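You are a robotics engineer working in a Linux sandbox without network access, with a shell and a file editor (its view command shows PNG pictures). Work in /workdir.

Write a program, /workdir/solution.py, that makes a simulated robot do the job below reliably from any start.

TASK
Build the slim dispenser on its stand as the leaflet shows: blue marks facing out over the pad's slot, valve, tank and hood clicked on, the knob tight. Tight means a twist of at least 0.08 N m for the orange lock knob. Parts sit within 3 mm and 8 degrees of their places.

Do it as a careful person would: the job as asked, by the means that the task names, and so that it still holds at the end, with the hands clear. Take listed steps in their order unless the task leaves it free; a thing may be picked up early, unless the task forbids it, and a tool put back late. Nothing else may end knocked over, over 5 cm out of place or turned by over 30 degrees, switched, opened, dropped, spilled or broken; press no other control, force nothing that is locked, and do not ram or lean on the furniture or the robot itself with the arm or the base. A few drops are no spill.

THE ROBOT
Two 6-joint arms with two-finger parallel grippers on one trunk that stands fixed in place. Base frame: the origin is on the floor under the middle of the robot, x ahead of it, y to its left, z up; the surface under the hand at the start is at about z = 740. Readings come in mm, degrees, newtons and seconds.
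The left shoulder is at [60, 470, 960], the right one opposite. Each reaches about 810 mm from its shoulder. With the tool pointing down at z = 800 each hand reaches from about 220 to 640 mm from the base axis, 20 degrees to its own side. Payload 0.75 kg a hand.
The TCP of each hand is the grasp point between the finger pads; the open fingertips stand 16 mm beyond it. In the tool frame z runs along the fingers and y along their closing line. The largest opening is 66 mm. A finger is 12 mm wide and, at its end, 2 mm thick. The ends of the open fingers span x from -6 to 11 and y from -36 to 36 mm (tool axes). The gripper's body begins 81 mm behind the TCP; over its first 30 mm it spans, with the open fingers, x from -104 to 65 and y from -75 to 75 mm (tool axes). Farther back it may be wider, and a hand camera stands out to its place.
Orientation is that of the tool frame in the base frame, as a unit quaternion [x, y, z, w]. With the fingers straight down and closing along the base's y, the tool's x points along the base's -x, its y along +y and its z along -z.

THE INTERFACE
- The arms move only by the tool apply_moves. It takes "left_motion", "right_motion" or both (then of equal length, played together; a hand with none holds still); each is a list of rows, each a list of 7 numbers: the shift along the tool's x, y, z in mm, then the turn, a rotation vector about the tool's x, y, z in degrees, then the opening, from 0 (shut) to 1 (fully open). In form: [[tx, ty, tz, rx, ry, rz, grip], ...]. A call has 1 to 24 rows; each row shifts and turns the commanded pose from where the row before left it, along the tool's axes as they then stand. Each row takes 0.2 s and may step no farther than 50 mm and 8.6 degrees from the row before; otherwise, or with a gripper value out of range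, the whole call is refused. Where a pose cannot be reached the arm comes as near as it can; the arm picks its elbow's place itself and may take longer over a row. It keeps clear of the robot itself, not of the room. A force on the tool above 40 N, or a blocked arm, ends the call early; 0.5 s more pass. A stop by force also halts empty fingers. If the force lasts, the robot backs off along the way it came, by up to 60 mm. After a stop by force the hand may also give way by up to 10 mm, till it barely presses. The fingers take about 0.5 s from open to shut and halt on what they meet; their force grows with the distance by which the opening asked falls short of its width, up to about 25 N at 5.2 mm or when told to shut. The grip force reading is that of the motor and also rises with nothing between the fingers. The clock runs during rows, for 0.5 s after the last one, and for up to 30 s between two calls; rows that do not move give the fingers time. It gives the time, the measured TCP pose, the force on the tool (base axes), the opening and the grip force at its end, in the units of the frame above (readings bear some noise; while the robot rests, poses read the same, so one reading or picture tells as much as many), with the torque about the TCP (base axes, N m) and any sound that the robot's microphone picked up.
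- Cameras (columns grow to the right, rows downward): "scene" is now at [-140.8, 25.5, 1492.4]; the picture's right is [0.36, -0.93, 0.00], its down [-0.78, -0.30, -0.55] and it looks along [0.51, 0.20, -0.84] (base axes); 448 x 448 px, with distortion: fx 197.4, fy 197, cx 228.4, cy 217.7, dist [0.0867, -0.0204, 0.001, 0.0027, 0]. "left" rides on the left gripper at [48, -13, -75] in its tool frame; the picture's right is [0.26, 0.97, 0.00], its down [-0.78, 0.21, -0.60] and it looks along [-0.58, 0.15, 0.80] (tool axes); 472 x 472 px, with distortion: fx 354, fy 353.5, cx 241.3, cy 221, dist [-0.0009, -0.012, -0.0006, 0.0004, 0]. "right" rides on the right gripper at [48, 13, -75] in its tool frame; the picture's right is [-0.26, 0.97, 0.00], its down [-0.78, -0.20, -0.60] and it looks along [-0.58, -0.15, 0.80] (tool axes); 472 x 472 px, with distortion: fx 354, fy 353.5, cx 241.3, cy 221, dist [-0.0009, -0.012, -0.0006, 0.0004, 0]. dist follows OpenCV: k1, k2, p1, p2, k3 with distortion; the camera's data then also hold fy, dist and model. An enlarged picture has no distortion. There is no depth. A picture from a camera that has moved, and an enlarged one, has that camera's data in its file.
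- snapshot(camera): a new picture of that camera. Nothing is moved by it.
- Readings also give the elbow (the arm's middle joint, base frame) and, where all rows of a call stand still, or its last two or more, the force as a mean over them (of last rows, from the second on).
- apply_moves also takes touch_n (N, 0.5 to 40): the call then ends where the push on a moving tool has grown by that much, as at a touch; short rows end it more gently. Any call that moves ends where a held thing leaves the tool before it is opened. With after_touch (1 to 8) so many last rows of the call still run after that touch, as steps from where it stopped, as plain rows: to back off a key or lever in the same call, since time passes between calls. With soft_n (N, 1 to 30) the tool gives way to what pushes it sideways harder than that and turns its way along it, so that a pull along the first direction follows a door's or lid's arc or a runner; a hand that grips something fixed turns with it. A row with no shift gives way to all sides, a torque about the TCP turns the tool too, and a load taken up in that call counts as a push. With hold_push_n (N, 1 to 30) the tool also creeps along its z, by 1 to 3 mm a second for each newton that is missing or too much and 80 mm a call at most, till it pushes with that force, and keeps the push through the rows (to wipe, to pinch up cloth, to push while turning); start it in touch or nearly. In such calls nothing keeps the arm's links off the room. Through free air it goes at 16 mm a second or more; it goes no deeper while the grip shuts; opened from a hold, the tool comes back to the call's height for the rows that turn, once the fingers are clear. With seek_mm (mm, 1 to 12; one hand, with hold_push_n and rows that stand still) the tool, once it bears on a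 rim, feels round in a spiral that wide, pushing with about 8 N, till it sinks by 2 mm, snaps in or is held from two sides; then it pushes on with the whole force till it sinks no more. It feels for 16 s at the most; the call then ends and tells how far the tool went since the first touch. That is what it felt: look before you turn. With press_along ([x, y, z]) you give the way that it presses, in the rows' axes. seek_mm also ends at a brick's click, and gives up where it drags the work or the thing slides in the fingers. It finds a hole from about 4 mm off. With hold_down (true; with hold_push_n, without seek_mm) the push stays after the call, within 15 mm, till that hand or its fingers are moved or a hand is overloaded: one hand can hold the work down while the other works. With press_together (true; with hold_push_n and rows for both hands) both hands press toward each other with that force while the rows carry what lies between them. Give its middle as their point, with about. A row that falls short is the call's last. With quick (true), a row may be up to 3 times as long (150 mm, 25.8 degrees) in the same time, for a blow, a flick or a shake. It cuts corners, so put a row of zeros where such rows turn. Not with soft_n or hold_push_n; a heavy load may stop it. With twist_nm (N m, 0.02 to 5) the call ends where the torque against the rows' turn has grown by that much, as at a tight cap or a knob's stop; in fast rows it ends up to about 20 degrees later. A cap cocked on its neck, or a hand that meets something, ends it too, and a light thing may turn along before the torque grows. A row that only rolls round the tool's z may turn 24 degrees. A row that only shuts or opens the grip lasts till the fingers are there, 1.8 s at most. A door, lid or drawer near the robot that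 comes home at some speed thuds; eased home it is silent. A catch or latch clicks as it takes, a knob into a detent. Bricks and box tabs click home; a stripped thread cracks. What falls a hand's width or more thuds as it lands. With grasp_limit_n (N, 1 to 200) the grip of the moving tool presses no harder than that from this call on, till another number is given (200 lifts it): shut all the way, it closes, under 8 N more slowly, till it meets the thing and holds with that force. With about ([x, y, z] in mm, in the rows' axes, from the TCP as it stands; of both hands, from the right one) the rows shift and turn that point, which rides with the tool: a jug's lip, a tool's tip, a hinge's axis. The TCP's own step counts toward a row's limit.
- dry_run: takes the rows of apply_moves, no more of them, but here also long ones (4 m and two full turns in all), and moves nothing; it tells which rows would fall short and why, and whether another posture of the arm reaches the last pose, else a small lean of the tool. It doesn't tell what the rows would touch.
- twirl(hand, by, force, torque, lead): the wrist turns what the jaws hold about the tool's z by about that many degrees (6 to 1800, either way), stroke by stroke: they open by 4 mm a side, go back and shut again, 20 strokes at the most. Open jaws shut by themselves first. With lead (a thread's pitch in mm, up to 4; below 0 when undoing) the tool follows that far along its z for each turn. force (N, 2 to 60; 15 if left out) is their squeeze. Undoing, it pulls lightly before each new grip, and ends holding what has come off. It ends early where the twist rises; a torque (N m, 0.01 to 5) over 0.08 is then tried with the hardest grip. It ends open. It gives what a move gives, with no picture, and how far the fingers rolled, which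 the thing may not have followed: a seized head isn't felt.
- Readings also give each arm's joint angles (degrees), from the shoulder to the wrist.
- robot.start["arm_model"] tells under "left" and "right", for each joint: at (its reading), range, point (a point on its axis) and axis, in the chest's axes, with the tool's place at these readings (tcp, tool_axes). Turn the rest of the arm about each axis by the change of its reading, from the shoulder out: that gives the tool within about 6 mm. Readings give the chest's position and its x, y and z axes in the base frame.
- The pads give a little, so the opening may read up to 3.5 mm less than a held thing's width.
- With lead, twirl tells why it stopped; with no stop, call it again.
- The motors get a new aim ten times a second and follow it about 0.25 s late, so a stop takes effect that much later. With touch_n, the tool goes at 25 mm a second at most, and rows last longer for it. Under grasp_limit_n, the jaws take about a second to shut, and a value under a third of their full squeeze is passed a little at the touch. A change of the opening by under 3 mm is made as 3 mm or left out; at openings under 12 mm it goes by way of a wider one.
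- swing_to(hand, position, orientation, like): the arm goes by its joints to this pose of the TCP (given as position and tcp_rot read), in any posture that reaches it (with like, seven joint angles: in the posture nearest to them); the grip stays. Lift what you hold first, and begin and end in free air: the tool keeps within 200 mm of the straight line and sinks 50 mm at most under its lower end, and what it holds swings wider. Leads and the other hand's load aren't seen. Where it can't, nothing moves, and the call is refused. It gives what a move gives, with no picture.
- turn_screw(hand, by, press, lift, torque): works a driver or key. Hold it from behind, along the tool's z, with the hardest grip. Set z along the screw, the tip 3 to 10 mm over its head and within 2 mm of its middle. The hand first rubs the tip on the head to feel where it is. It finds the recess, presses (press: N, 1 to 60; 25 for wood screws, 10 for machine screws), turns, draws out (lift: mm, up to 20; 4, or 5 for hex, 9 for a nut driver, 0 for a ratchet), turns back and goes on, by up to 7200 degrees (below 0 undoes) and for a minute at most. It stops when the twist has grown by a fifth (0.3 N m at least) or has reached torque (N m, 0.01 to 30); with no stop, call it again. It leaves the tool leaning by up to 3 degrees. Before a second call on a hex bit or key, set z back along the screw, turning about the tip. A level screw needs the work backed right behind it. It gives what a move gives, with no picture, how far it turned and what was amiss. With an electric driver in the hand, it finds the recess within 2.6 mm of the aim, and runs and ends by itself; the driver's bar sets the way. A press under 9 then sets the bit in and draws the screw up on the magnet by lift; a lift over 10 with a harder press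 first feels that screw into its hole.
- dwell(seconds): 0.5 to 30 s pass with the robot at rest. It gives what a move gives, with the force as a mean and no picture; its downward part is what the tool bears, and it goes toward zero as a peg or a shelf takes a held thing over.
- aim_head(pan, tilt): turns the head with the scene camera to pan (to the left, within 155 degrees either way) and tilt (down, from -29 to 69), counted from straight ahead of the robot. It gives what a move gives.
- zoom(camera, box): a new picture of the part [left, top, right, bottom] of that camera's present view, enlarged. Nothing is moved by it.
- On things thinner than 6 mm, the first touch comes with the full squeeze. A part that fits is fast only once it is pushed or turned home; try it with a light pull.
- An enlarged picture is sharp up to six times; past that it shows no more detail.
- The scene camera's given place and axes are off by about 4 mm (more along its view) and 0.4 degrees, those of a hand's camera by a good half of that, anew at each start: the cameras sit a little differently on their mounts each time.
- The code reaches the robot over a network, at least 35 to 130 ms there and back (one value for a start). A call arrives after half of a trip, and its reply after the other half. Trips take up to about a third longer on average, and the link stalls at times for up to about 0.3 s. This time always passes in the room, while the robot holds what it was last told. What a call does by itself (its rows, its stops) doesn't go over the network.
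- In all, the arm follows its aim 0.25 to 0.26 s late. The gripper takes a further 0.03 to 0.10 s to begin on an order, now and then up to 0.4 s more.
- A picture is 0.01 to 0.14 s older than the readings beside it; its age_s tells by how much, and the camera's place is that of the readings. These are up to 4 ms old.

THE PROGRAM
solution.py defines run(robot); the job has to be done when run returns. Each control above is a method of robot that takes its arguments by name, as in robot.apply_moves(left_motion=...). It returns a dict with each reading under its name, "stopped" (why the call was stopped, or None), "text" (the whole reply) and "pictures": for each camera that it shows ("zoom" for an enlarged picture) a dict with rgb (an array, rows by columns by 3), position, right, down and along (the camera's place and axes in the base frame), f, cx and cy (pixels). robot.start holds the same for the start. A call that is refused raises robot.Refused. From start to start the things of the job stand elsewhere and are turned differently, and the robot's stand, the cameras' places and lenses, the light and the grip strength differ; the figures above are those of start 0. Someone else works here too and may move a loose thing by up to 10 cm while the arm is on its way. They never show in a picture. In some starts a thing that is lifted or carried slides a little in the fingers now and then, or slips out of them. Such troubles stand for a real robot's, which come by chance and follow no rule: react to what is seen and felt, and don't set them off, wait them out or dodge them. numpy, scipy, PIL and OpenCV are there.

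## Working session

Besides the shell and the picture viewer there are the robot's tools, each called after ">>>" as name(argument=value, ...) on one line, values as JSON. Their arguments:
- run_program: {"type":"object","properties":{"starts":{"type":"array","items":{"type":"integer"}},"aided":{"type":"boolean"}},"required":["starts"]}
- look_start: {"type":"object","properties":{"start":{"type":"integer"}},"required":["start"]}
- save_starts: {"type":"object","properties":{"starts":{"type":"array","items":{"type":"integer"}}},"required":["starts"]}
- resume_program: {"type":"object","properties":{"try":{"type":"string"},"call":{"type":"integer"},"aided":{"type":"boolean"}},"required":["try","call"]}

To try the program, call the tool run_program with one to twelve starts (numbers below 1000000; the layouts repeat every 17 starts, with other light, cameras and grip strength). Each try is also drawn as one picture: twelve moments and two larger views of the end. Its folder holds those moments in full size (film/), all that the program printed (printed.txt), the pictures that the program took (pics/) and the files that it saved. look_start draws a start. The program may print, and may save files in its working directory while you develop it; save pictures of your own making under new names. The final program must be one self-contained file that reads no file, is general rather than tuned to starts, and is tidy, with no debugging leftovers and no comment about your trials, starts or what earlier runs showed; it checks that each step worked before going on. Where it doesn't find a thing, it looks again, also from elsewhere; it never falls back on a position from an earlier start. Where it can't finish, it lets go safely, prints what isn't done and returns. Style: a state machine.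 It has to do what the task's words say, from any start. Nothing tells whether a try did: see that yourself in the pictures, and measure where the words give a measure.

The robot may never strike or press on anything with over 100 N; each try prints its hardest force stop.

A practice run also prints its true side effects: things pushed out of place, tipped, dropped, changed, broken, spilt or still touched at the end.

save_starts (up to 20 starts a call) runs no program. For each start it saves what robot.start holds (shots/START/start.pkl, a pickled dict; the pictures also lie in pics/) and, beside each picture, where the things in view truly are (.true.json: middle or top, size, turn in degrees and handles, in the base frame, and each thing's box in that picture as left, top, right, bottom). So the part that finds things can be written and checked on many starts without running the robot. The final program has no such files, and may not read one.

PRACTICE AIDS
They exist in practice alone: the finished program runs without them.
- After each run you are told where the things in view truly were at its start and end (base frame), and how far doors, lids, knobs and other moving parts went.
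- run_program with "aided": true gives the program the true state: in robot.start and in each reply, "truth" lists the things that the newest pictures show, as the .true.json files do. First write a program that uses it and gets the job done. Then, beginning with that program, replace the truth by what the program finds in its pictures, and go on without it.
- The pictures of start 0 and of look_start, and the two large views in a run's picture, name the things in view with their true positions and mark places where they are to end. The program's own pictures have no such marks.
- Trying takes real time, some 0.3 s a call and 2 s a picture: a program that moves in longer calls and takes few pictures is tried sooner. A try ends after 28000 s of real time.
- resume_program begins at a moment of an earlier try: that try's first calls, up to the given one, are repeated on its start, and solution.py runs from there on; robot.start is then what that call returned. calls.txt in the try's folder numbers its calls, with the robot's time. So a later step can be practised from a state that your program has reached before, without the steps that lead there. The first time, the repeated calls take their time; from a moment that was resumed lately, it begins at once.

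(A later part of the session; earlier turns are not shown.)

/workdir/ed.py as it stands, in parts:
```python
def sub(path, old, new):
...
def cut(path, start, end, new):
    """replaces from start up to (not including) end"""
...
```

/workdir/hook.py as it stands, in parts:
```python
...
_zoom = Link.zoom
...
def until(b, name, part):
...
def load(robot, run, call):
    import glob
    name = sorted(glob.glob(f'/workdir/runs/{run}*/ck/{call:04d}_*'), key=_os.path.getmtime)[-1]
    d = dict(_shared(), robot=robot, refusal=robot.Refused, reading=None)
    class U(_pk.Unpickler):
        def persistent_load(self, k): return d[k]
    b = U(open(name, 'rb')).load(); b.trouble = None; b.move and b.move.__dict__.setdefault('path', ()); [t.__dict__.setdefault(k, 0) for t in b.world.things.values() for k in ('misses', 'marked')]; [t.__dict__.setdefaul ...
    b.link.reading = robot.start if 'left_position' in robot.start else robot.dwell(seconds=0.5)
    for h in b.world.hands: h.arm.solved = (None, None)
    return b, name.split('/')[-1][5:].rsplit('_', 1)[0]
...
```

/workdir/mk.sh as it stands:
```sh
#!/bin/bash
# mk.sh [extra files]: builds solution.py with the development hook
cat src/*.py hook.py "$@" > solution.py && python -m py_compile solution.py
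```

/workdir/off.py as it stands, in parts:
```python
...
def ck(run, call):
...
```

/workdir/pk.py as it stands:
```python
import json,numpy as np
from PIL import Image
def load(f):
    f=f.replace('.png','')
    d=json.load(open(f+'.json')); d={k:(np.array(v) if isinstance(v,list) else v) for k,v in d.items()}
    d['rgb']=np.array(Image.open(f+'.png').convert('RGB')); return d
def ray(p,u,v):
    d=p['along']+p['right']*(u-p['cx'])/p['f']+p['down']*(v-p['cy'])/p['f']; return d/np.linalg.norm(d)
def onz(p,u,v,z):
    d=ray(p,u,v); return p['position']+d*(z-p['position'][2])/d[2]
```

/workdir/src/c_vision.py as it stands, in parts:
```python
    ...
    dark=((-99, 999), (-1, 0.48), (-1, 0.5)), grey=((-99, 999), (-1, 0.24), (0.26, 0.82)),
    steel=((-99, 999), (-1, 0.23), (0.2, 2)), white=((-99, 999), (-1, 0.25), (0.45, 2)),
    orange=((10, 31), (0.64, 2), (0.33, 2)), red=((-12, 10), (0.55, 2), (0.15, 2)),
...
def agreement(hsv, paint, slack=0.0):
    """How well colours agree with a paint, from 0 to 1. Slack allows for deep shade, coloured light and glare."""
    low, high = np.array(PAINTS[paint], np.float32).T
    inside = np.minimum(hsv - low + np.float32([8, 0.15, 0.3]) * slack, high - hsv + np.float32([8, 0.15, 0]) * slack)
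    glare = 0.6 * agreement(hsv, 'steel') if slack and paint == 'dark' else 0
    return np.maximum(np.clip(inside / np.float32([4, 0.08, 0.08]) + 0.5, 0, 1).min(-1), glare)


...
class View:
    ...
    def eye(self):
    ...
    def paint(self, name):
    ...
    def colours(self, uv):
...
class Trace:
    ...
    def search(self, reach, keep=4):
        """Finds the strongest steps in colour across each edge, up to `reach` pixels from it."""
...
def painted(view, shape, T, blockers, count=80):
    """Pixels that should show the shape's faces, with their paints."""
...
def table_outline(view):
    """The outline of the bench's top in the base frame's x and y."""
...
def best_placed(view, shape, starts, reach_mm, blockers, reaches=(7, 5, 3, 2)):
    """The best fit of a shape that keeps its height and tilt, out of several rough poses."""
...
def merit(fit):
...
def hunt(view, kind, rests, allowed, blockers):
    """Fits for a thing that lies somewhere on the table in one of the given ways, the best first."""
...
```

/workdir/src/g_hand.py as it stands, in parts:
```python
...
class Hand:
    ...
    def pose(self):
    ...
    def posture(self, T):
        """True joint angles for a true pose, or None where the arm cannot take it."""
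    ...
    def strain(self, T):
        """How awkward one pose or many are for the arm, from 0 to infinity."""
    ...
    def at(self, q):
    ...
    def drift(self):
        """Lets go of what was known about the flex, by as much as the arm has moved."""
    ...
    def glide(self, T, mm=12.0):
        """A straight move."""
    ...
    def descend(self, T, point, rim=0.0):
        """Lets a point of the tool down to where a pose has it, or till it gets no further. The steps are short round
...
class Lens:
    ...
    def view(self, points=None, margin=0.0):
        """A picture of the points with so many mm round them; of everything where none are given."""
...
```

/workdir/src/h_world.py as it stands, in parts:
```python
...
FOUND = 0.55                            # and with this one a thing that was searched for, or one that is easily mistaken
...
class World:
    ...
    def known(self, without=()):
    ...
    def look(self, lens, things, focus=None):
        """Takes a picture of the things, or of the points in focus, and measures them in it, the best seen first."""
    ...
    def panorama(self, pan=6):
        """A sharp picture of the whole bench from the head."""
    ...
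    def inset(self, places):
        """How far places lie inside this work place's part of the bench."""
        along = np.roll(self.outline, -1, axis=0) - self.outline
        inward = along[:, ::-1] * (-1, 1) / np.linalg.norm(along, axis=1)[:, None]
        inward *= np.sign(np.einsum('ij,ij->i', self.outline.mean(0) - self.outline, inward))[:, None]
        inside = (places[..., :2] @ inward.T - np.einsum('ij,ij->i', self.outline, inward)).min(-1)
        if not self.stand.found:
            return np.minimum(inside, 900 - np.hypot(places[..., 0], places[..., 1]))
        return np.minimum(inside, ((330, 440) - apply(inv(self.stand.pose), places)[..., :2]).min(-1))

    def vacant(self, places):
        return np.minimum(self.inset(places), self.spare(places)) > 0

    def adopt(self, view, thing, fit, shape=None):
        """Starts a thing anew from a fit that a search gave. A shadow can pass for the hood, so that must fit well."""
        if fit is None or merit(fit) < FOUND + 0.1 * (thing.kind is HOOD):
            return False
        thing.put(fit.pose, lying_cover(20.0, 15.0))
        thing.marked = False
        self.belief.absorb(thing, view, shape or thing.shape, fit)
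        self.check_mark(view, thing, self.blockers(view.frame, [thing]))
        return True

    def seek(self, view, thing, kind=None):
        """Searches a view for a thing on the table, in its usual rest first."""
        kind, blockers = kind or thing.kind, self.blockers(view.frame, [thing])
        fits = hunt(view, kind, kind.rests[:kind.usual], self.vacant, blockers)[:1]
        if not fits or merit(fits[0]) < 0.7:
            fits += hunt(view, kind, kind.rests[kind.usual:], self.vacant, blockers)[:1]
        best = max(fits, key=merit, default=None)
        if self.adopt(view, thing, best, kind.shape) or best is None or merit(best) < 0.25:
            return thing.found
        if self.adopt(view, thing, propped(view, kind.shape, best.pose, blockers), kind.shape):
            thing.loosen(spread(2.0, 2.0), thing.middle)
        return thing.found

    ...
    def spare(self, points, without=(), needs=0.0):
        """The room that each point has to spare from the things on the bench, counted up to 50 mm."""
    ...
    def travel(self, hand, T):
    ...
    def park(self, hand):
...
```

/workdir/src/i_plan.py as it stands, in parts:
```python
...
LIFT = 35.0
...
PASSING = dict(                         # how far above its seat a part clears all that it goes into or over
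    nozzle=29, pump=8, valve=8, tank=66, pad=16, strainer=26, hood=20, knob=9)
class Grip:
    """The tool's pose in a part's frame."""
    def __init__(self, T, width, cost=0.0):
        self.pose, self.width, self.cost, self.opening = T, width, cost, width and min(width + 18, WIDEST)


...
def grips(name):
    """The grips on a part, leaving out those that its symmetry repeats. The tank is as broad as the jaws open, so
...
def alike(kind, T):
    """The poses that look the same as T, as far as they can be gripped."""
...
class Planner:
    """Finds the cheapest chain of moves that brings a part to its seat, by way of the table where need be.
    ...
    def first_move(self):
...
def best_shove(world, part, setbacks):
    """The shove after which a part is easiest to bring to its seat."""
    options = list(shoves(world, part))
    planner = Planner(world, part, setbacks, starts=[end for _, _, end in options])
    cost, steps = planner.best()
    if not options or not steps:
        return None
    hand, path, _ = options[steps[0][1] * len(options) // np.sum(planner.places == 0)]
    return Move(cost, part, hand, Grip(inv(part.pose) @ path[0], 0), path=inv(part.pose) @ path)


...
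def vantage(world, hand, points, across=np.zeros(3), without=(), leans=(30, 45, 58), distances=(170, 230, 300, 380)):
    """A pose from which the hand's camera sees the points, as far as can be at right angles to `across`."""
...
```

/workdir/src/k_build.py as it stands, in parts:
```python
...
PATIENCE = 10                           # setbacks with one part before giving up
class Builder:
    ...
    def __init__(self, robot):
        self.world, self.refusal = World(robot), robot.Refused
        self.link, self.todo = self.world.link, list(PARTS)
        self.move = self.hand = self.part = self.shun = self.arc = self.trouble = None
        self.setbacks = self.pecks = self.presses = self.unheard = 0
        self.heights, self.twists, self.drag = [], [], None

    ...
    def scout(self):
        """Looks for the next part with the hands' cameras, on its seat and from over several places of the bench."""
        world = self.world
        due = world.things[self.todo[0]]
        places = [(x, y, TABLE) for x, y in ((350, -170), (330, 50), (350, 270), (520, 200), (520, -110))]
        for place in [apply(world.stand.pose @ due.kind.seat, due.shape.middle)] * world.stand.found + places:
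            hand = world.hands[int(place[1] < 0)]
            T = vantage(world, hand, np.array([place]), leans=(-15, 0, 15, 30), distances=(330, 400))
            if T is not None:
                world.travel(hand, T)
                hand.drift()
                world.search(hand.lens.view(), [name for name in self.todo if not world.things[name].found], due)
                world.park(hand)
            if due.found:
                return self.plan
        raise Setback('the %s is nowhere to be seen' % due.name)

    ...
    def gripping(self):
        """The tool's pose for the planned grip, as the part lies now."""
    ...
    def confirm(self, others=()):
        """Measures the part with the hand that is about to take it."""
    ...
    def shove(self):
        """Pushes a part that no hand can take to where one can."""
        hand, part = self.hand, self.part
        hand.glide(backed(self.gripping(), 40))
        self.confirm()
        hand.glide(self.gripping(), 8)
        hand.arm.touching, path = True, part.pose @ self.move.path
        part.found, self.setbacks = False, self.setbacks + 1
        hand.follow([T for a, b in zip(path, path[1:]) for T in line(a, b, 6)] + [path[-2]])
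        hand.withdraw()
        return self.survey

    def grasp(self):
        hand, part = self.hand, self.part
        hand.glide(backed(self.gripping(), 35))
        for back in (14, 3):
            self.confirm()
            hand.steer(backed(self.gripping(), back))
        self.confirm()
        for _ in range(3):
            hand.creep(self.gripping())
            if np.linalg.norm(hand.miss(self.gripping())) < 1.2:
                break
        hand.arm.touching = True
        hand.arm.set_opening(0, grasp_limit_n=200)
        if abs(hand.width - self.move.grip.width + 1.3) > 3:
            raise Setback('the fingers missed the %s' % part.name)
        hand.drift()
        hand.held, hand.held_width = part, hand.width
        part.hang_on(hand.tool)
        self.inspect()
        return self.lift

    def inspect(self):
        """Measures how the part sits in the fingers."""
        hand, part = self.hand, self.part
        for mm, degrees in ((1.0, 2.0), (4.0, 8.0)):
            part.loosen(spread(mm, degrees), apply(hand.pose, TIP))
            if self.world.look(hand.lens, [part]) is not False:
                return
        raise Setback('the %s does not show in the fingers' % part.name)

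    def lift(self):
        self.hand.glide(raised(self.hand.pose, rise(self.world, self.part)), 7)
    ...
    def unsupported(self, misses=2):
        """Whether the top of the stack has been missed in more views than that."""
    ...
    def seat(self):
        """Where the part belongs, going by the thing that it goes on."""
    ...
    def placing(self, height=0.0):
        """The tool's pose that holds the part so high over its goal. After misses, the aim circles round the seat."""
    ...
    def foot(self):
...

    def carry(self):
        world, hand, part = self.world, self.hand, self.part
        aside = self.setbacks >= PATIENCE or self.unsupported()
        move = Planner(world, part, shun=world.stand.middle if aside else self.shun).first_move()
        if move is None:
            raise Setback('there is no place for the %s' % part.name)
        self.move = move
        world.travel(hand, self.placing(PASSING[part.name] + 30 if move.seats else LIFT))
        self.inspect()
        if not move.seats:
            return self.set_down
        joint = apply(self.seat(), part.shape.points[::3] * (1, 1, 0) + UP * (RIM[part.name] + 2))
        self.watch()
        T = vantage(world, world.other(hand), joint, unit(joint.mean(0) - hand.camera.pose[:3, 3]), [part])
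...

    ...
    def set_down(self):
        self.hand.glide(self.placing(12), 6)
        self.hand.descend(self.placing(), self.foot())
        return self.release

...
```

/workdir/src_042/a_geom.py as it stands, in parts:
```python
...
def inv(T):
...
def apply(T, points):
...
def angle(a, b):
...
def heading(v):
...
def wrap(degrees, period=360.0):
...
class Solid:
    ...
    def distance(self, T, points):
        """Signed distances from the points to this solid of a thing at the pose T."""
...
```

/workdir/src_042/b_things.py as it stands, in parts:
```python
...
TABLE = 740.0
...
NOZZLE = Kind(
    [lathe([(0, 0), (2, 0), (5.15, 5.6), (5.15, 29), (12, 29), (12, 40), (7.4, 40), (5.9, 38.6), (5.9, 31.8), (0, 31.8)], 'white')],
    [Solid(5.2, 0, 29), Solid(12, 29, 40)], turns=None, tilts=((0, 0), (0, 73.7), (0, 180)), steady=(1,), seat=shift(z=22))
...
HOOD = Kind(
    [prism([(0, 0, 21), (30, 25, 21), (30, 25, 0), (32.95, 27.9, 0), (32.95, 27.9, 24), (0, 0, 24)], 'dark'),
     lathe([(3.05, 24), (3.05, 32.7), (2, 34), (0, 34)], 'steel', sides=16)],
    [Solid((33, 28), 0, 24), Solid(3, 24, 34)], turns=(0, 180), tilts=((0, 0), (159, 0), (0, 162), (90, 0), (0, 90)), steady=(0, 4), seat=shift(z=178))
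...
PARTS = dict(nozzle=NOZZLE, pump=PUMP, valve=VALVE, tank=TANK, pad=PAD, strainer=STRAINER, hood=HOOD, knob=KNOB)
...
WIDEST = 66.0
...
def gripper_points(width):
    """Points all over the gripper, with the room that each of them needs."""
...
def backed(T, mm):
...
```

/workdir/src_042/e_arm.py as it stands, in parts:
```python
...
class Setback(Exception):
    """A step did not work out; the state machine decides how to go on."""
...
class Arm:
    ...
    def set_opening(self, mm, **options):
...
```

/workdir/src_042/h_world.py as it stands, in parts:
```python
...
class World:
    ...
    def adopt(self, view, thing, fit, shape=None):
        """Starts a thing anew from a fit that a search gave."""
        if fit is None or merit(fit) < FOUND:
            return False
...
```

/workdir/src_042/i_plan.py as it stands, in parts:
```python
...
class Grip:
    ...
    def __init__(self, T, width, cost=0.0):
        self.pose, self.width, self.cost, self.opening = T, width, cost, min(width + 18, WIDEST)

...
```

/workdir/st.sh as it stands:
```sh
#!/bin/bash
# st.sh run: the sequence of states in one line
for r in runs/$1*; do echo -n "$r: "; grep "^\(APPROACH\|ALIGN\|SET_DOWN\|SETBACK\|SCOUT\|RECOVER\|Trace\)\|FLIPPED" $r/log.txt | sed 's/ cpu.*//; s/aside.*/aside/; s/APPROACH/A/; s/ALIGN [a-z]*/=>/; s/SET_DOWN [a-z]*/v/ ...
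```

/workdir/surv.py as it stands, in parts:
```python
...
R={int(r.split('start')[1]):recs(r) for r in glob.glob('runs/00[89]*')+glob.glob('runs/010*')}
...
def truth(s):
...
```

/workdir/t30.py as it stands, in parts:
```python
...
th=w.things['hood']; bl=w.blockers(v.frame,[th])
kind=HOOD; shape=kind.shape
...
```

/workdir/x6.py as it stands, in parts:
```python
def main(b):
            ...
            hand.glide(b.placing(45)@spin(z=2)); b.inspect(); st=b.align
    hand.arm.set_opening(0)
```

View /tmp/a.png

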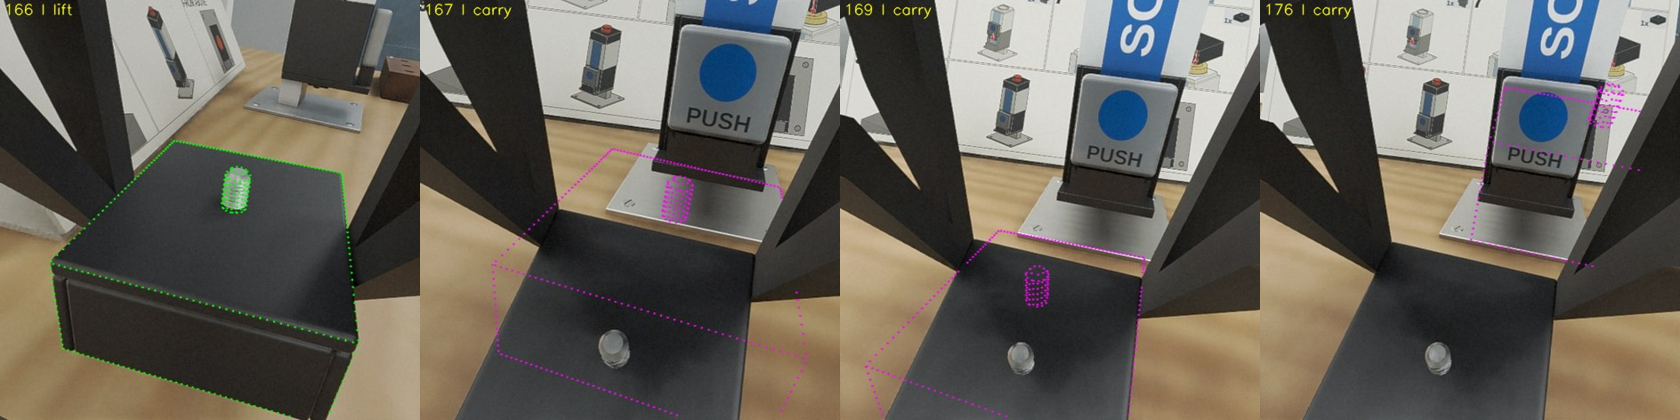

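```bash
cd /workdir && cat t4.py; ls runs/052_start53 | grep -v "^v[0-9]"; ls runs/052_start53/pics | head -24 | tr '\n' ' '; for r in runs/*; do n=$(ls $r/pics 2>/dev/null | head -1); echo -n "${r:5}:${n:0:3} "; done; du -sh runs; df -h . | tail -1
```

```text
from surv import *
import time
class FR:
    def __init__(s,r):
        s.r=r; s.start=r['start']; s.k=0
    def aim_head(s,**k): return s.start
    def snapshot(s,**k): return dict(s.start,pictures=dict(scene=s.r['scene']))
    def zoom(s,**k): s.k+=1; return dict(pictures=dict(zoom=s.r['tiles'][(s.k-1)%6]))
for s in map(int,sys.argv[1:]):
    w=World(FR(R[s])); t=time.time()
    for h in w.hands: h.arm.solved=(w.link.reading,h.home); 
    w.link.call=lambda c,**k: getattr(w.link.robot,c)(**k)
    v=w.panorama(); w.search(v,list(PARTS)); tr=truth(s); out=[]
    off=w.stand.pose[:3,3]-tr['stand'][:3,3]
    for k,T in tr.items():
        th=w.things[k]
        if not th.found: out.append(k+':LOST'); continue
        e=np.linalg.norm(th.middle-apply(T,th.shape.middle)-off); a=angle(th.pose[:3,2],T[:3,2]); y=0 if th.kind.turns is None else wrap(heading(th.pose[:3,0])-heading(T[:3,0]),360/len(th.kind.turns))
        if e>5 or a>6 or abs(y)>5: out.append(f'{k}:{e:.0f},{a:.0f},{y:.0f}')
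    print(s,s%17,f'{time.time()-t:.1f}s',off,*out)
calls.txt
ck
film
film.png
fits.pkl
log.txt
pics
printed.txt
solution.py
000_left.json 000_left.png 000_right.json 000_right.png 000_scene.json 000_scene.png 002_zoom.json 002_zoom.png 004_zoom.json 004_zoom.png 006_zoom.json 006_zoom.png 008_zoom.json 008_zoom.png 013_scene.json 013_scene.png 014_zoom.json 014_zoom.png 015_zoom.json 015_zoom.png 016_zoom.json 016_zoom.png 017_zoom.json 017_zoom.png 002_start4:000 003_start4:000 004_start4:000 005_start4:000 006_start4:000 007_start4:000 008_start17:000 008_start18:000 009_start19:000 009_start20:000 009_start21:000 009_start22:000 009_start23:000 009_start24:000 009_start25:000 009_start26:000 010_start27:000 010_start28:000 010_start29:000 010_start30:000 010_start31:000 010_start32:000 010_start33:000 011_start4:000 012_start4:000 013_start4:000 014_start4:000 015_start4:000 016_start4:000 017_start4:000 018_start4:000 019_start4:000 020_start4:000 021_start4:000 022_start4:000 022_start9:000 023_start4:000 023_start9:000 024_start9:000 025_start9:000 026_start4:000 027_start9:000 028_start9:000 029_start9:000 030_start9:000 031_start9:000 032_start9:000 033_start9:000 034_start9:379 035_start9:383 036_start9:383 037_start4:000 037_start9:000 038_start9:317 039_start9:404 040_start0:000 040_start1:000 040_start2:000 040_start7:000 041_start0:000 041_start2:000 041_start3:000 041_start5:000 042_start0:000 042_start10:000 042_start6:000 042_start8:000 043_start8:205 044_start8:000 045_start8:100 046_start38:000 046_start44:000 046_start45:000 046_start46:000 047_start47:000 047_start48:000 047_start49:000 047_start50:000 048_start49:467 049_start49:468 050_start49:468 051_start49:793 052_start51:000 052_start52:000 052_start53:000 052_start54:000 052_start55:000 052_start56:000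 4.6G	runs
/dev/vda        252G  6.0G   76G   8% /
```

```bash
cd /workdir && cat surv.py; cat > pset.py <<'E'
"""all first panoramas: PS[start] = (robot-like, )"""
from surv import *
import json,time
from PIL import Image
def loadpic(f):
    d=json.load(open(f[:-3]+'json')); d['rgb']=np.array(Image.open(f).convert('RGB')); return d
class FR:
    def __init__(s,r): s.r=r; s.start=r['start']; s.k=0
    def aim_head(s,**k): return s.start
    def snapshot(s,**k): return dict(s.start,pictures=dict(scene=s.r['scene']))
    def zoom(s,**k): s.k+=1; return dict(pictures=dict(zoom=s.r['tiles'][(s.k-1)%6]))
PS=dict(R)
for d in sorted(glob.glob('runs/*')):
    s=int(d.split('start')[1]); fs=sorted(glob.glob(d+'/pics/0[01]*_scene.png'))
    if s in PS or int(d[5:8])<30 or len(fs)<2: continue
    n=int(fs[1].split('/')[-1][:3])
    PS[s]=dict(start=R[17+s%17]['start'],scene=loadpic(fs[1]),tiles=[loadpic(f'{d}/pics/{k:03d}_zoom.png') for k in range(n+1,n+7)])
def world(s):
    w=World(FR(PS[s]))
    for h in w.hands: h.arm.solved=(w.link.reading,h.home)
    w.link.call=lambda c,**k: getattr(w.link.robot,c)(**k)
    return w,w.panorama()
E
cat > t33.py <<'E'
from pset import *
print(sorted(PS))
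for s in sorted(PS):
    w,v=world(s); tr=truth(s)
    wood=v.hsv[v.paint('wood')>0.9]
    out=f'{s:3d} wood{np.median(wood,0).round(2).tolist()} {len(wood)//1000:3d}k'
    out=f'{s:3d} wood h{np.median(wood[:,0]):.0f} s{np.median(wood[:,1]):.2f} v{np.median(wood[:,2]):.2f} {len(wood)//1000:3d}k'
    for k in ('hood','stand'):
        sh=w.things[k].shape
        f=best_placed(v,sh,[tr[k]],20,())
        uv,p=painted(v,sh,f.pose,(),300); c=v.colours(uv[p=='dark'])
        out+=f' | {k} e{f.edges:.2f} sc{f.score:.2f} V{np.percentile(c[:,2],20):.2f}-{np.percentile(c[:,2],80):.2f} S{np.percentile(c[:,1],80):.2f}'
    print(out)
E
python t33.py
```

```text
from dev import *
def mosaic(tiles):
    f=np.mean([t['f'] for t in tiles]); lo=np.min([-np.array([t['cx'],t['cy']])/t['f'] for t in tiles],0)*f; hi=np.max([(447-np.array([t['cx'],t['cy']]))/t['f'] for t in tiles],0)*f
    size=tuple((hi-lo).astype(int)); out=np.zeros((size[1],size[0],3),np.uint8)
    for t in tiles:
        s=f/t['f']; M=np.array([[s,0,-s*t['cx']-lo[0]],[0,s,-s*t['cy']-lo[1]]])
        cv2.warpAffine(t['rgb'],M,size,out,cv2.INTER_LINEAR,cv2.BORDER_TRANSPARENT)
    return {**tiles[0],'rgb':out,'f':f,'cx':-lo[0],'cy':-lo[1]}
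R={int(r.split('start')[1]):recs(r) for r in glob.glob('runs/00[89]*')+glob.glob('runs/010*')}
if __name__=='__main__':
    sheet([cv2.resize(mosaic(R[s]['tiles'])['rgb'],None,fx=.5,fy=.5,interpolation=cv2.INTER_AREA) for s in (17,18,20,22,24,27,28,32,33)])
NAMES={'white nozzle':'nozzle','blue pump':'pump','grey push pad':'pad','yellow strainer':'strainer','red valve':'valve','dispenser tank body':'tank','tank hood':'hood','orange lock knob':'knob'}
KINDS={**PARTS,**FIXTURES}
LF={0:(639,90,-90),1:(695,61,-88),2:(695,38,-90),3:(720,-10,-83),4:(639,90,-90),5:(700,9,-95),6:(639,90,-90),7:(657,170,-92),8:(628,104,-88),9:(654,-47,-88),10:(621,-13,-90),11:(689,-60,-90),12:(695,79,-89),13:(689,-60,-90),14:(689,40,-90),15:(668,-1,-86),16:(659,33,-98)}
def truth(s):
    out={}
    for t in R[17+s%17]['truth']:
        k=NAMES.get(t['name'])
        if not k: continue
        x,y,z=t['centre']; K=PARTS[k]
        if k=='tank': T=pose((x,y,740))@spin(z=t['yaw']+90)@K.rests[0]; T=T if T[1,0]*np.cos(np.radians(t['yaw']))-T[0,0]*np.sin(np.radians(t['yaw']))<0 else pose((x,y,740))@spin(z=t['yaw']-90)@K.rests[1]
        elif k=='nozzle' and z<755: T=pose((x,y,740))@spin(z=-150)@K.rests[1]
        else: T=pose((x,y,{'pump':766,'valve':766,'pad':744}.get(k,740)))@spin(z=t['yaw']+90)
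        out[k]=T
    P=out['pad'][:3,3]*(1,1,0)+(0,0,740)
    out['holder']=pose(P); out['stand']=pose(P+(-15,145,0)); out['rack']=pose(P+(-110,-45,0))
    x,y,yaw=LF[s%17]; out['leaflet']=pose((x,y,740))@spin(z=yaw+90)
    return out
[0, 1, 2, 3, 4, 5, 6, 7, 8, 9, 10, 17, 18, 19, 20, 21, 22, 23, 24, 25, 26, 27, 28, 29, 30, 31, 32, 33, 38, 44, 45, 46, 47, 48, 49, 50, 51, 52, 53, 54, 55, 56]
  0 wood h36 s0.40 v0.63 285k | hood e0.86 sc0.86 V0.14-0.45 S0.32 | stand e0.70 sc0.70 V0.07-0.14 S0.19
  1 wood h41 s0.33 v0.67 238k | hood e0.84 sc0.84 V0.15-0.30 S0.24 | stand e0.70 sc0.70 V0.10-0.16 S0.19
  2 wood h37 s0.36 v0.67 261k | hood e0.81 sc0.81 V0.12-0.47 S0.31 | stand e0.71 sc0.71 V0.05-0.14 S0.19
  3 wood h35 s0.44 v0.60 264k | hood e0.66 sc0.66 V0.30-0.42 S0.16 | stand e0.62 sc0.62 V0.05-0.12 S0.18
  4 wood h37 s0.43 v0.67 342k | hood e0.89 sc0.89 V0.20-0.25 S0.34 | stand e0.75 sc0.75 V0.08-0.14 S0.16
  5 wood h36 s0.47 v0.61 224k | hood e0.81 sc0.81 V0.12-0.22 S0.24 | stand e0.64 sc0.64 V0.07-0.11 S0.15
  6 wood h43 s0.37 v0.64 287k | hood e0.88 sc0.88 V0.19-0.31 S0.28 | stand e0.72 sc0.72 V0.09-0.16 S0.20
  7 wood h37 s0.46 v0.63 240k | hood e0.87 sc0.87 V0.16-0.30 S0.42 | stand e0.63 sc0.63 V0.05-0.14 S0.15
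  8 wood h38 s0.40 v0.65 233k | hood e0.85 sc0.85 V0.14-0.22 S0.25 | stand e0.61 sc0.61 V0.09-0.17 S0.14
  9 wood h38 s0.35 v0.72 255k | hood e0.86 sc0.86 V0.17-0.44 S0.23 | stand e0.68 sc0.68 V0.08-0.18 S0.22
 10 wood h41 s0.33 v0.64 304k | hood e0.83 sc0.83 V0.17-0.36 S0.20 | stand e0.70 sc0.70 V0.08-0.15 S0.23
 17 wood h36 s0.38 v0.61 317k | hood e0.83 sc0.83 V0.13-0.43 S0.30 | stand e0.74 sc0.74 V0.07-0.14 S0.22
 18 wood h36 s0.40 v0.77 273k | hood e0.81 sc0.81 V0.18-0.45 S0.40 | stand e0.67 sc0.67 V0.09-0.18 S0.21
 19 wood h36 s0.39 v0.73 306k | hood e0.81 sc0.81 V0.14-0.46 S0.31 | stand e0.70 sc0.70 V0.08-0.15 S0.16
 20 wood h37 s0.35 v0.72 223k | hood e0.74 sc0.51 V0.41-0.53 S0.15 | stand e0.69 sc0.69 V0.09-0.15 S0.18
 21 wood h35 s0.44 v0.71 335k | hood e0.89 sc0.89 V0.20-0.24 S0.42 | stand e0.74 sc0.74 V0.10-0.15 S0.22
 22 wood h38 s0.30 v0.63 162k | hood e0.84 sc0.84 V0.14-0.37 S0.17 | stand e0.71 sc0.71 V0.09-0.15 S0.24
 23 wood h34 s0.47 v0.77 240k | hood e0.89 sc0.89 V0.23-0.27 S0.43 | stand e0.72 sc0.72 V0.10-0.18 S0.23
 24 wood h38 s0.35 v0.67 251k | hood e0.88 sc0.88 V0.19-0.30 S0.32 | stand e0.63 sc0.63 V0.06-0.16 S0.19
 25 wood h35 s0.42 v0.64 237k | hood e0.87 sc0.87 V0.13-0.21 S0.26 | stand e0.62 sc0.62 V0.09-0.16 S0.15
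 26 wood h36 s0.45 v0.64 367k | hood e0.86 sc0.86 V0.13-0.31 S0.21 | stand e0.72 sc0.72 V0.05-0.13 S0.21
 27 wood h38 s0.45 v0.60 320k | hood e0.81 sc0.81 V0.13-0.33 S0.40 | stand e0.71 sc0.71 V0.06-0.12 S0.12
 28 wood h37 s0.36 v0.74 312k | hood e0.87 sc0.82 V0.19-0.49 S0.35 | stand e0.70 sc0.70 V0.08-0.16 S0.20
 29 wood h40 s0.42 v0.59 243k | hood e0.84 sc0.84 V0.21-0.26 S0.13 | stand e0.69 sc0.69 V0.05-0.12 S0.20
 30 wood h35 s0.46 v0.65 358k | hood e0.88 sc0.88 V0.18-0.22 S0.28 | stand e0.70 sc0.70 V0.06-0.13 S0.24
 31 wood h36 s0.47 v0.69 298k | hood e0.84 sc0.84 V0.16-0.25 S0.30 | stand e0.67 sc0.67 V0.07-0.14 S0.19
 32 wood h37 s0.50 v0.58 364k | hood e0.89 sc0.89 V0.09-0.24 S0.41 | stand e0.70 sc0.70 V0.04-0.10 S0.21
 33 wood h38 s0.42 v0.60 338k | hood e0.82 sc0.82 V0.11-0.35 S0.33 | stand e0.64 sc0.64 V0.07-0.12 S0.11
 38 wood h35 s0.49 v0.63 230k | hood e0.89 sc0.89 V0.17-0.20 S0.36 | stand e0.73 sc0.73 V0.07-0.12 S0.22
 44 wood h41 s0.32 v0.73 299k | hood e0.82 sc0.82 V0.21-0.43 S0.32 | stand e0.75 sc0.75 V0.12-0.18 S0.15
 45 wood h34 s0.42 v0.72 280k | hood e0.88 sc0.88 V0.16-0.33 S0.32 | stand e0.73 sc0.73 V0.07-0.14 S0.19
 46 wood h37 s0.37 v0.74 335k | hood e0.87 sc0.87 V0.23-0.29 S0.19 | stand e0.71 sc0.71 V0.08-0.18 S0.16
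 47 wood h39 s0.31 v0.74 207k | hood e0.87 sc0.87 V0.31-0.37 S0.19 | stand e0.69 sc0.69 V0.09-0.18 S0.19
 48 wood h37 s0.40 v0.62 320k | hood e0.85 sc0.85 V0.11-0.31 S0.19 | stand e0.70 sc0.70 V0.07-0.12 S0.19
 49 wood h38 s0.44 v0.53 244k | hood e0.87 sc0.87 V0.08-0.15 S0.22 | stand e0.65 sc0.65 V0.07-0.10 S0.20
 50 wood h36 s0.36 v0.58 293k | hood e0.79 sc0.79 V0.10-0.39 S0.24 | stand e0.66 sc0.66 V0.07-0.13 S0.22
 51 wood h38 s0.40 v0.58 222k | hood e0.85 sc0.85 V0.13-0.21 S0.20 | stand e0.66 sc0.66 V0.08-0.13 S0.24
 52 wood h34 s0.48 v0.70 241k | hood e0.86 sc0.86 V0.15-0.30 S0.42 | stand e0.68 sc0.68 V0.07-0.14 S0.23
 53 wood h35 s0.35 v0.81 250k | hood e0.80 sc0.51 V0.16-0.55 S0.24 | stand e0.68 sc0.68 V0.11-0.18 S0.18
 54 wood h37 s0.42 v0.69 312k | hood e0.70 sc0.70 V0.30-0.37 S0.08 | stand e0.72 sc0.72 V0.08-0.13 S0.18
 55 wood h39 s0.34 v0.78 215k | hood e0.87 sc0.87 V0.26-0.33 S0.34 | stand e0.70 sc0.70 V0.11-0.20 S0.13
 56 wood h37 s0.37 v0.64 306k | hood e0.79 sc0.79 V0.12-0.35 S0.18 | stand e0.67 sc0.67 V0.07-0.13 S0.18
```

```bash
cd /workdir && cat > t34.py <<'E'
from off import *
b=ck('052_start51',30); w=b.world; th=w.things['nozzle']
print(th.pose, w.things['leaflet'].pose[:3,3], w.things['holder'].pose[:3,3])
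def who(h,q,width):
    T=h.at(q); pts,needs=gripper_points(width); pts=apply(T,pts)
    d={t.name:min((s.distance(t.pose,pts)-needs).min() for s in t.kind.solids) for t in w.known([th])}; d['table']=(pts[:,2]-needs).min()-TABLE; n=min(d,key=d.get)
    return f'{n}{d[n]:.1f}'
for T0 in alike(NOZZLE,th.pose):
  for g in grips('nozzle'):
    T=T0@g.pose
    lean=np.degrees(np.arccos(-T[2,2]))*(1 if T[2,0]<0.01 else -1)
    if abs(lean)>60: continue
    out=f'{lean:.0f} {heading(-T[:3,0]):.0f}'
    for h in w.hands:
        q=h.posture(T); out+=' | '+('-' if q is None else f'{float(h.strain(T)):.1f} '+' '.join(who(h,h.posture(backed(T,k)),g.opening) if h.posture(backed(T,k)) is not None else '-' for k in (0,30,80)))
    print(out)
E
python t34.py
```

```text
[[  0.1  -0.9   0.4 473.8]
 [  0.3   0.4   0.9 -36.4]
 [ -1.    0.    0.3 743.4]
 [  0.    0.    0.    1. ]] [642.1  87.3 739.5] [437.5 -57.  740. ]
-59 68 | - | -
-49 68 | - | -
-39 68 | - | -
-29 68 | - | -
-19 68 | - | -
-4 68 | - | -
16 68 | - | 1.7 pad-6.8 pad8.8 pad24.8
36 68 | - | 0.8 pad-13.7 pad-10.2 pad5.6
51 68 | - | 1.3 pad-13.1 pad-11.7 pad-7.6
59 -112 | - | -
49 -112 | - | -
39 -112 | - | -
29 -112 | - | -
19 -112 | - | -
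4 -112 | - | -
-16 -112 | - | 1.4 pad-7.2 pad3.0 pad24.5
-36 -112 | - | 0.9 pad-13.0 pad-10.4 pad5.3
-51 -112 | - | 1.3 table-20.1 pad-11.4 pad-7.8
```

```bash
cd /workdir && python - <<'E'
from ed import *
# shove
sub('i',"self.pose, self.width, self.cost, self.opening = T, width, cost, width and min(width + 18, WIDEST)","self.pose, self.width, self.cost, self.opening = T, width, cost, min(width + 18, WIDEST)")
sub('i',"Grip(inv(part.pose) @ path[0], 0), path","Grip(inv(part.pose) @ path[0], 30), path")
sub('k',"""        hand.glide(backed(self.gripping(), 40))
        self.confirm()
        hand.glide(self.gripping(), 8)""","""        hand.arm.set_opening(0)
        hand.glide(backed(self.gripping(), 40))
        if self.world.look(hand.lens, [part]) is False:
            raise Setback('the %s is not where it was' % part.name)
        hand.glide(self.gripping(), 8)""")
# glare
sub('c',"""    steel=((-99, 999), (-1, 0.23), (0.2, 2)), white""","""    sheen=((-99, 999), (-1, 0.2), (-1, 0.66)), steel=((-99, 999), (-1, 0.23), (0.2, 2)), white""")
sub('c',"""    glare = 0.6 * agreement(hsv, 'steel') if slack and paint == 'dark' else 0
""","""    glare = np.maximum(agreement(hsv, 'sheen'), 0.6 * slack * agreement(hsv, 'steel')) if paint == 'dark' else 0
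""")
sub('h',"""        \"\"\"Starts a thing anew from a fit that a search gave. A shadow can pass for the hood, so that must fit well.\"\"\"
        if fit is None or merit(fit) < FOUND + 0.1 * (thing.kind is HOOD):""","""        \"\"\"Starts a thing anew from a fit that a search gave.\"\"\"
        if fit is None or merit(fit) < FOUND:""")
sub('h',"""    def vacant(self, places):
        return np.minimum(self.inset(places), self.spare(places)) > 0

""","")
cut('h',"""        \"\"\"Searches a view for a thing on the table""","        best = max(fits","""        \"\"\"Searches a view for a thing on the free parts of the table that it sees steeply enough, in its usual rest first.\"\"\"
        def vacant(places):
            steep = view.eye[2] - places[..., 2] > 0.45 * np.linalg.norm(places - view.eye, axis=-1)
            return steep & (np.minimum(self.inset(places), self.spare(places)) > 0)

        kind, blockers = kind or thing.kind, self.blockers(view.frame, [thing])
        fits = hunt(view, kind, kind.rests[:kind.usual], vacant, blockers)[:1]
        if not fits or merit(fits[0]) < 0.7:
            fits += hunt(view, kind, kind.rests[kind.usual:], vacant, blockers)[:1]
""")
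cut('k',"        places = [(x, y, TABLE)","        raise Setback('the %s is nowhere","""        places = [(x, y, TABLE) for x, y in ((380, -170), (350, 60), (380, 300), (620, 320), (560, 110), (590, -150))]
        for place in [apply(world.stand.pose @ due.kind.seat, due.shape.middle)] * world.stand.found + places:
            hand = world.hands[int(place[1] < 0)]
            T = vantage(world, hand, np.array([place]), leans=(0, 12), distances=(330, 400))
            if T is not None:
                hand.arm.set_opening(WIDEST)
                world.travel(hand, T)
                hand.drift()
                world.search(hand.lens.view(), [due.name], due)
                due.found = due.found and world.look(hand.lens, [due]) is not False
                world.park(hand)
            if due.found:
                return self.plan
""")
# askew
sub('k',"self.setbacks = self.pecks = self.presses = self.unheard = 0","self.setbacks = self.pecks = self.presses = self.unheard = self.unseen = 0")
sub('k',"""            if self.world.look(hand.lens, [part]) is not False:
                return
""","""            if self.world.look(hand.lens, [part]) is not False:
                self.unseen = 0
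                return
        self.unseen += 1
""")
cut('k',"        aside = self.setbacks >= PATIENCE","        joint = apply(self.seat()","""        askew = self.unseen > 1
        aside = askew or self.setbacks >= PATIENCE or self.unsupported()
        move = Planner(world, part, shun=world.stand.middle if aside else self.shun).first_move()
        if move is None:
            raise Setback('there is no place for the %s' % part.name)
        self.move = move
        world.travel(hand, self.placing(PASSING[part.name] + 30 if move.seats else LIFT + 30 * askew))
        if askew:
            return self.set_down
        self.inspect()
        if not move.seats:
            hand.glide(self.placing(12), 6)
            return self.set_down
""")
sub('k',"""    def carry(self):
        world, hand""","""    def carry(self):
        \"\"\"Brings the part over its goal. One that has slid out of measure is put down, to be taken anew.\"\"\"
        world, hand""")
sub('k',"""        self.hand.glide(self.placing(12), 6)
        self.hand.descend(self.placing(), self.foot())""","""        self.hand.descend(self.placing(), self.foot())""")
sub('k',"hand.held, hand.held_width = part, hand.width","hand.held, hand.held_width, self.unseen = part, hand.width, 0")
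E
sed -i "s/b.trouble = None;/b.trouble = None; b.__dict__.setdefault('unseen', 0);/" hook.py
cat dev.py | head -12
cat > t35.py <<'E'
from pset import *
adopt=World.adopt; SC={}
def ad(self,view,thing,fit,*a):
    r=adopt(self,view,thing,fit,*a)
    if fit: SC[thing.name]=merit(fit)
    return r
World.adopt=ad
for s in sorted(PS)[int(sys.argv[1])::2]:
    w,v=world(s); t=time.time(); SC.clear(); w.search(v,list(PARTS)); tr=truth(s); out=[]
    off=w.stand.pose[:3,3]-tr['stand'][:3,3]
    for k,T in tr.items():
        th=w.things[k]
        if not th.found: out.append(k+':LOST'); continue
        e=np.linalg.norm(th.middle-apply(T,th.shape.middle)-off); a=angle(th.pose[:3,2],T[:3,2]); y=0 if th.kind.turns is None else wrap(heading(th.pose[:3,0])-heading(T[:3,0]),360/len(th.kind.turns))
        if e>6 or a>6 or abs(y)>5: out.append(f'{k}:{e:.0f},{a:.0f},{y:.0f}')
    print(s,s%17,f'{time.time()-t:.0f}s',*out,*[f'{k}={x:.2f}' for k,x in SC.items() if x<0.67],end=' || ')
E
(python t35.py 0 > a1.txt 2>&1 & python t35.py 1 > a2.txt 2>&1; wait); cat a1.txt a2.txt
```

```text
"""development helpers: loads all src files into one namespace"""
import glob,json,pickle,sys,os
import numpy as np
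from PIL import Image
for _f in sorted(glob.glob('/workdir/src/*.py')): exec(compile(open(_f).read(),_f,'exec'))
from pk import load
def draw(view,items,scale=1.5,rot=True,gain=1.0,crop=None):
    im=np.clip(255*(view.rgb/255.)**(1/gain),0,255).astype(np.uint8)
    im=cv2.resize(im,None,fx=scale,fy=scale,interpolation=cv2.INTER_CUBIC)
    for k,(shape,T) in enumerate(items):
        t=Trace(view,shape,T,[it for j,it in enumerate(items) if j!=k],4.0)
        for u,v in (t.uv+0.5)*scale-0.5:
0 0 9s tank:1,0,-180 || 2 2 10s || 4 4 15s || 6 6 13s || 8 8 12s stand=0.62 || 10 10 15s nozzle:1,13,0 tank:0,0,-180 || 18 1 13s || 20 3 13s leaflet:92,0,0 || 22 5 13s || 24 7 14s stand=0.63 || 26 9 18s || 28 11 16s || 30 13 16s || 32 15 15s || 38 4 16s || 45 11 14s || 47 13 12s || 49 15 15s stand=0.65 || 51 0 13s tank:2,0,180 || 53 2 18s || 55 4 14s || 1 1 8s || 3 3 10s leaflet:94,0,0 stand=0.62 || 5 5 11s stand=0.63 || 7 7 14s stand=0.63 || 9 9 14s knob=0.61 || 17 0 14s || 19 2 15s || 21 4 16s || 23 6 15s || 25 8 16s stand=0.62 || 27 10 15s nozzle:1,15,0 tank:1,0,180 || 29 12 16s tank:1,0,-180 || 31 14 15s stand=0.66 || 33 16 14s stand=0.65 || 44 10 18s nozzle:1,14,0 tank:0,0,180 || 46 12 13s tank:1,0,180 || 48 14 15s || 50 16 15s stand=0.66 || 52 1 14s || 54 3 14s leaflet:91,0,0 || 56 5 15s || 
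```

```bash
cd /workdir && python - <<'E'
from ed import *
sub('h',"""        if not self.stand.found:
            self.outline = table_outline(view)
            if not self.seek""","""        if self.outline is None:
            self.outline = table_outline(view)
        if not self.stand.found:
            if not self.seek""")
E
ls runs/052_start53/ck | grep -v ^r | grep "survey_hood" | head -2; ls runs/052_start54/ck | grep -v ^r | grep "carry_hood" | head -2
cat > x7.py <<'E'
RESUME=('052_start51',30)
def main(b):
    until(b,'survey','pump')
E
./mk.sh x7.py
```

```text
0544_survey_hood.pkl
0570_survey_hood.pkl
0443_carry_hood.pkl
0446_carry_hood.pkl
```

>>> resume_program(try="052_start51", call=30, aided=true)

```text
start 51: the program ran to its end; ended at 162 s after 107 calls; force stops 0; side effects: none; picture: runs/053_start51/film.png
truly, at the start (base frame, mm): white nozzle middle [514.0, 60.0, 760.0], turned 84.0 degrees; blue pump middle [325.0, -100.0, 784.0], turned -90.0 degrees; grey push pad middle [435.0, -55.0, 775.0], turned -90.0 degrees; yellow strainer middle [294.0, 137.0, 758.0], turned -11.0 degrees; red valve middle [325.0, -150.0, 776.0], turned -90.0 degrees; dispenser tank body middle [354.0, 383.0, 768.0], turned -151.0 degrees; tank hood middle [439.0, 263.0, 757.0], turned 47.0 degrees; orange lock knob middle [500.0, 157.0, 747.0], turned 177.0 degrees; dispenser leaflet middle [639.0, 90.0, 873.0], turned -90.0 degrees; blue cartridge middle [400.0, 570.0, 772.0], turned -90.0 degrees
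truly, at the end (base frame, mm): white nozzle middle [420.0, 90.0, 782.0], turned -2.0 degrees; grey push pad middle [435.0, -55.0, 775.0], turned -90.0 degrees; yellow strainer middle [294.0, 137.0, 758.0], turned -11.0 degrees; dispenser tank body middle [354.0, 383.0, 768.0], turned -151.0 degrees; tank hood middle [439.0, 263.0, 757.0], turned 47.0 degrees; orange lock knob middle [500.0, 157.0, 747.0], turned 177.0 degrees; dispenser leaflet middle [639.0, 90.0, 873.0], turned -90.0 degrees; blue cartridge middle [400.0, 570.0, 772.0], turned -90.0 degrees
snaps 0 pops 0 unheard 0 twists [] strokes 0 0
```

```bash
cd /workdir && ./st.sh 053; cat > x7.py <<'E'
RESUME=('052_start53',544)
_sk=World.seek
def sk(self,view,thing,kind=None):
    if getattr(view,'who','')=='scene': return False
    return _sk(self,view,thing,kind)
World.seek=sk
def main(b):
    b.world.things['hood'].found=False
    until(b,'lift','hood')
E
./mk.sh x7.py
```

```text
runs/053_start51: A nozzle L 0 20 11.6 shove;A nozzle R 24 16 8.1 aside;v R 23.9 17 5.0 aside;A nozzle L 24 29 0.7;=> L 23.9 30 0.2;
```

>>> resume_program(try="052_start53", call=544, aided=true)

```text
start 53: the program ran to its end; ended at 725 s after 86 calls; force stops 0; side effects: sd hood is still touched; picture: runs/054_start53/film.png
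truly, at the start (base frame, mm): white nozzle middle [371.0, 28.0, 760.0], turned 140.0 degrees; blue pump middle [375.0, -150.0, 784.0], turned -90.0 degrees; grey push pad middle [485.0, -105.0, 775.0], turned -90.0 degrees; yellow strainer middle [548.0, -35.0, 758.0], turned 92.0 degrees; red valve middle [375.0, -200.0, 776.0], turned -90.0 degrees; dispenser tank body middle [491.0, 191.0, 768.0], turned 64.0 degrees; tank hood middle [577.0, 357.0, 757.0], turned -77.0 degrees; orange lock knob middle [370.0, 106.0, 747.0], turned 50.0 degrees
truly, at the end (base frame, mm): white nozzle middle [471.0, 40.0, 782.0], turned 117.0 degrees; grey push pad middle [429.0, 40.0, 807.0], turned -91.0 degrees; yellow strainer middle [470.0, 41.0, 919.0], turned 86.0 degrees; dispenser tank body middle [470.0, 40.0, 852.0], turned -89.0 degrees; tank hood middle [578.0, 358.0, 757.0], turned -77.0 degrees; orange lock knob middle [370.0, 106.0, 747.0], turned 50.0 degrees; blue cartridge middle [450.0, 520.0, 772.0], turned -90.0 degrees; dispenser leaflet middle [695.0, 38.0, 873.0], turned -90.0 degrees; push tap leaflet middle [689.0, 690.0, 873.0], turned -90.0 degrees; chrome push cap middle [490.0, 690.0, 861.0], turned -90.0 degrees
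truly, parts that move: light switch rocker turns from -7 (shut) to 7 (open) degrees: 7 at the start, 7 to 7 on the way, 7 at the end
snaps 3 pops 1 unheard 0 twists [] strokes 0 0
SETBACKS | plan:no hand can take the hood | plan:no hand can take the hood | plan:no hand can take the hood | plan:no hand can take the hood
```

```bash
cd /workdir && grep "^[A-Z]\|seek\|hood s" runs/054_start53/log.txt | cut -c1-150 | head -40; python vs.py 054 2-9 c4 s400
```

```text
RESUMED survey
SURVEY cpu1 #544
SCOUT cpu3 #552
      seek hood True (np.float64(0.64), array([631.9, 186.2, 757. ]), array([-0., -0.,  1.]))
      3 True hood s=0.50 p=0.97 v=0.44 d=[-2.7  1.   3.3 -0.  -1.7  0.2]  at[620.3 187.5 757. ]
PLAN cpu12 #557
SETBACK no hand can take the hood
RECOVER cpu26 #557
SURVEY cpu26 #557
SCOUT cpu29 #563
      seek hood True (np.float64(0.57), array([622.6, 166.4, 756.6]), array([ 0.4, -0. , -0.9]))
      6 True hood s=0.46 p=0.93 v=0.56 d=[-1.6 -1.5  0.3  0.2 -0.4  0.2]  at[619.5 164.3 756.6]
PLAN cpu37 #568
SETBACK no hand can take the hood
RECOVER cpu45 #568
SURVEY cpu45 #568
SCOUT cpu47 #574
      seek hood True (np.float64(0.58), array([621.4, 166. , 756.6]), array([ 0.4, -0. , -0.9]))
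      9 True hood s=0.48 p=1.00 v=0.53 d=[-0.3 -1.2  0.3  0.  -0.3  0.7]  at[620.2 165.2 756.6]
PLAN cpu53 #579
SETBACK no hand can take the hood
RECOVER cpu60 #579
SURVEY cpu60 #579
SCOUT cpu62 #585
      seek hood True (np.float64(0.61), array([620.1, 166.9, 756.6]), array([ 0.4, -0. , -0.9]))
      12 True hood s=0.46 p=0.96 v=0.58 d=[-0.7  0.2 -0.3 -0.1  0.1  0.3]  at[619.7 167.2 756.6]
PLAN cpu67 #590
SETBACK no hand can take the hood
RECOVER cpu73 #590
SURVEY cpu73 #590
SCOUT cpu74 #596
      seek hood True (np.float64(0.59), array([621.1, 161.6, 756.8]), array([ 0.3, -0. , -1. ]))
      15 False hood s=0.38 p=1.00 v=0.51 d=[ 0.5  0.1  0.  -0.1 -0.1  0.2]  at[621.1 161.5 756.8]
      seek hood False (np.float32(0.32), array([ 245.9, -208.9,  767.9]), array([-1., -0.,  0.]))
      seek hood False (np.float32(0.3), array([ 244.9, -200.2,  772.5]), array([-1. , -0. ,  0.1]))
      seek hood False (0.55, array([457.7,  67.9, 756.6]), array([-0. , -0.4, -0.9]))
      seek hood False (np.float64(0.42), array([460. ,  64.9, 757.9]), array([-0. , -0.4, -0.9]))
      seek hood False (np.float64(0.3), array([243.8, 291.4, 756.6]), array([-0.3,  0.1, -0.9]))
      seek hood False (np.float64(0.27), array([242.1, 291. , 757. ]), array([-0.3,  0. , -1. ]))
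      seek hood True (0.85, array([584.8, 353.4, 757. ]), array([-0., -0.,  1.]))
```

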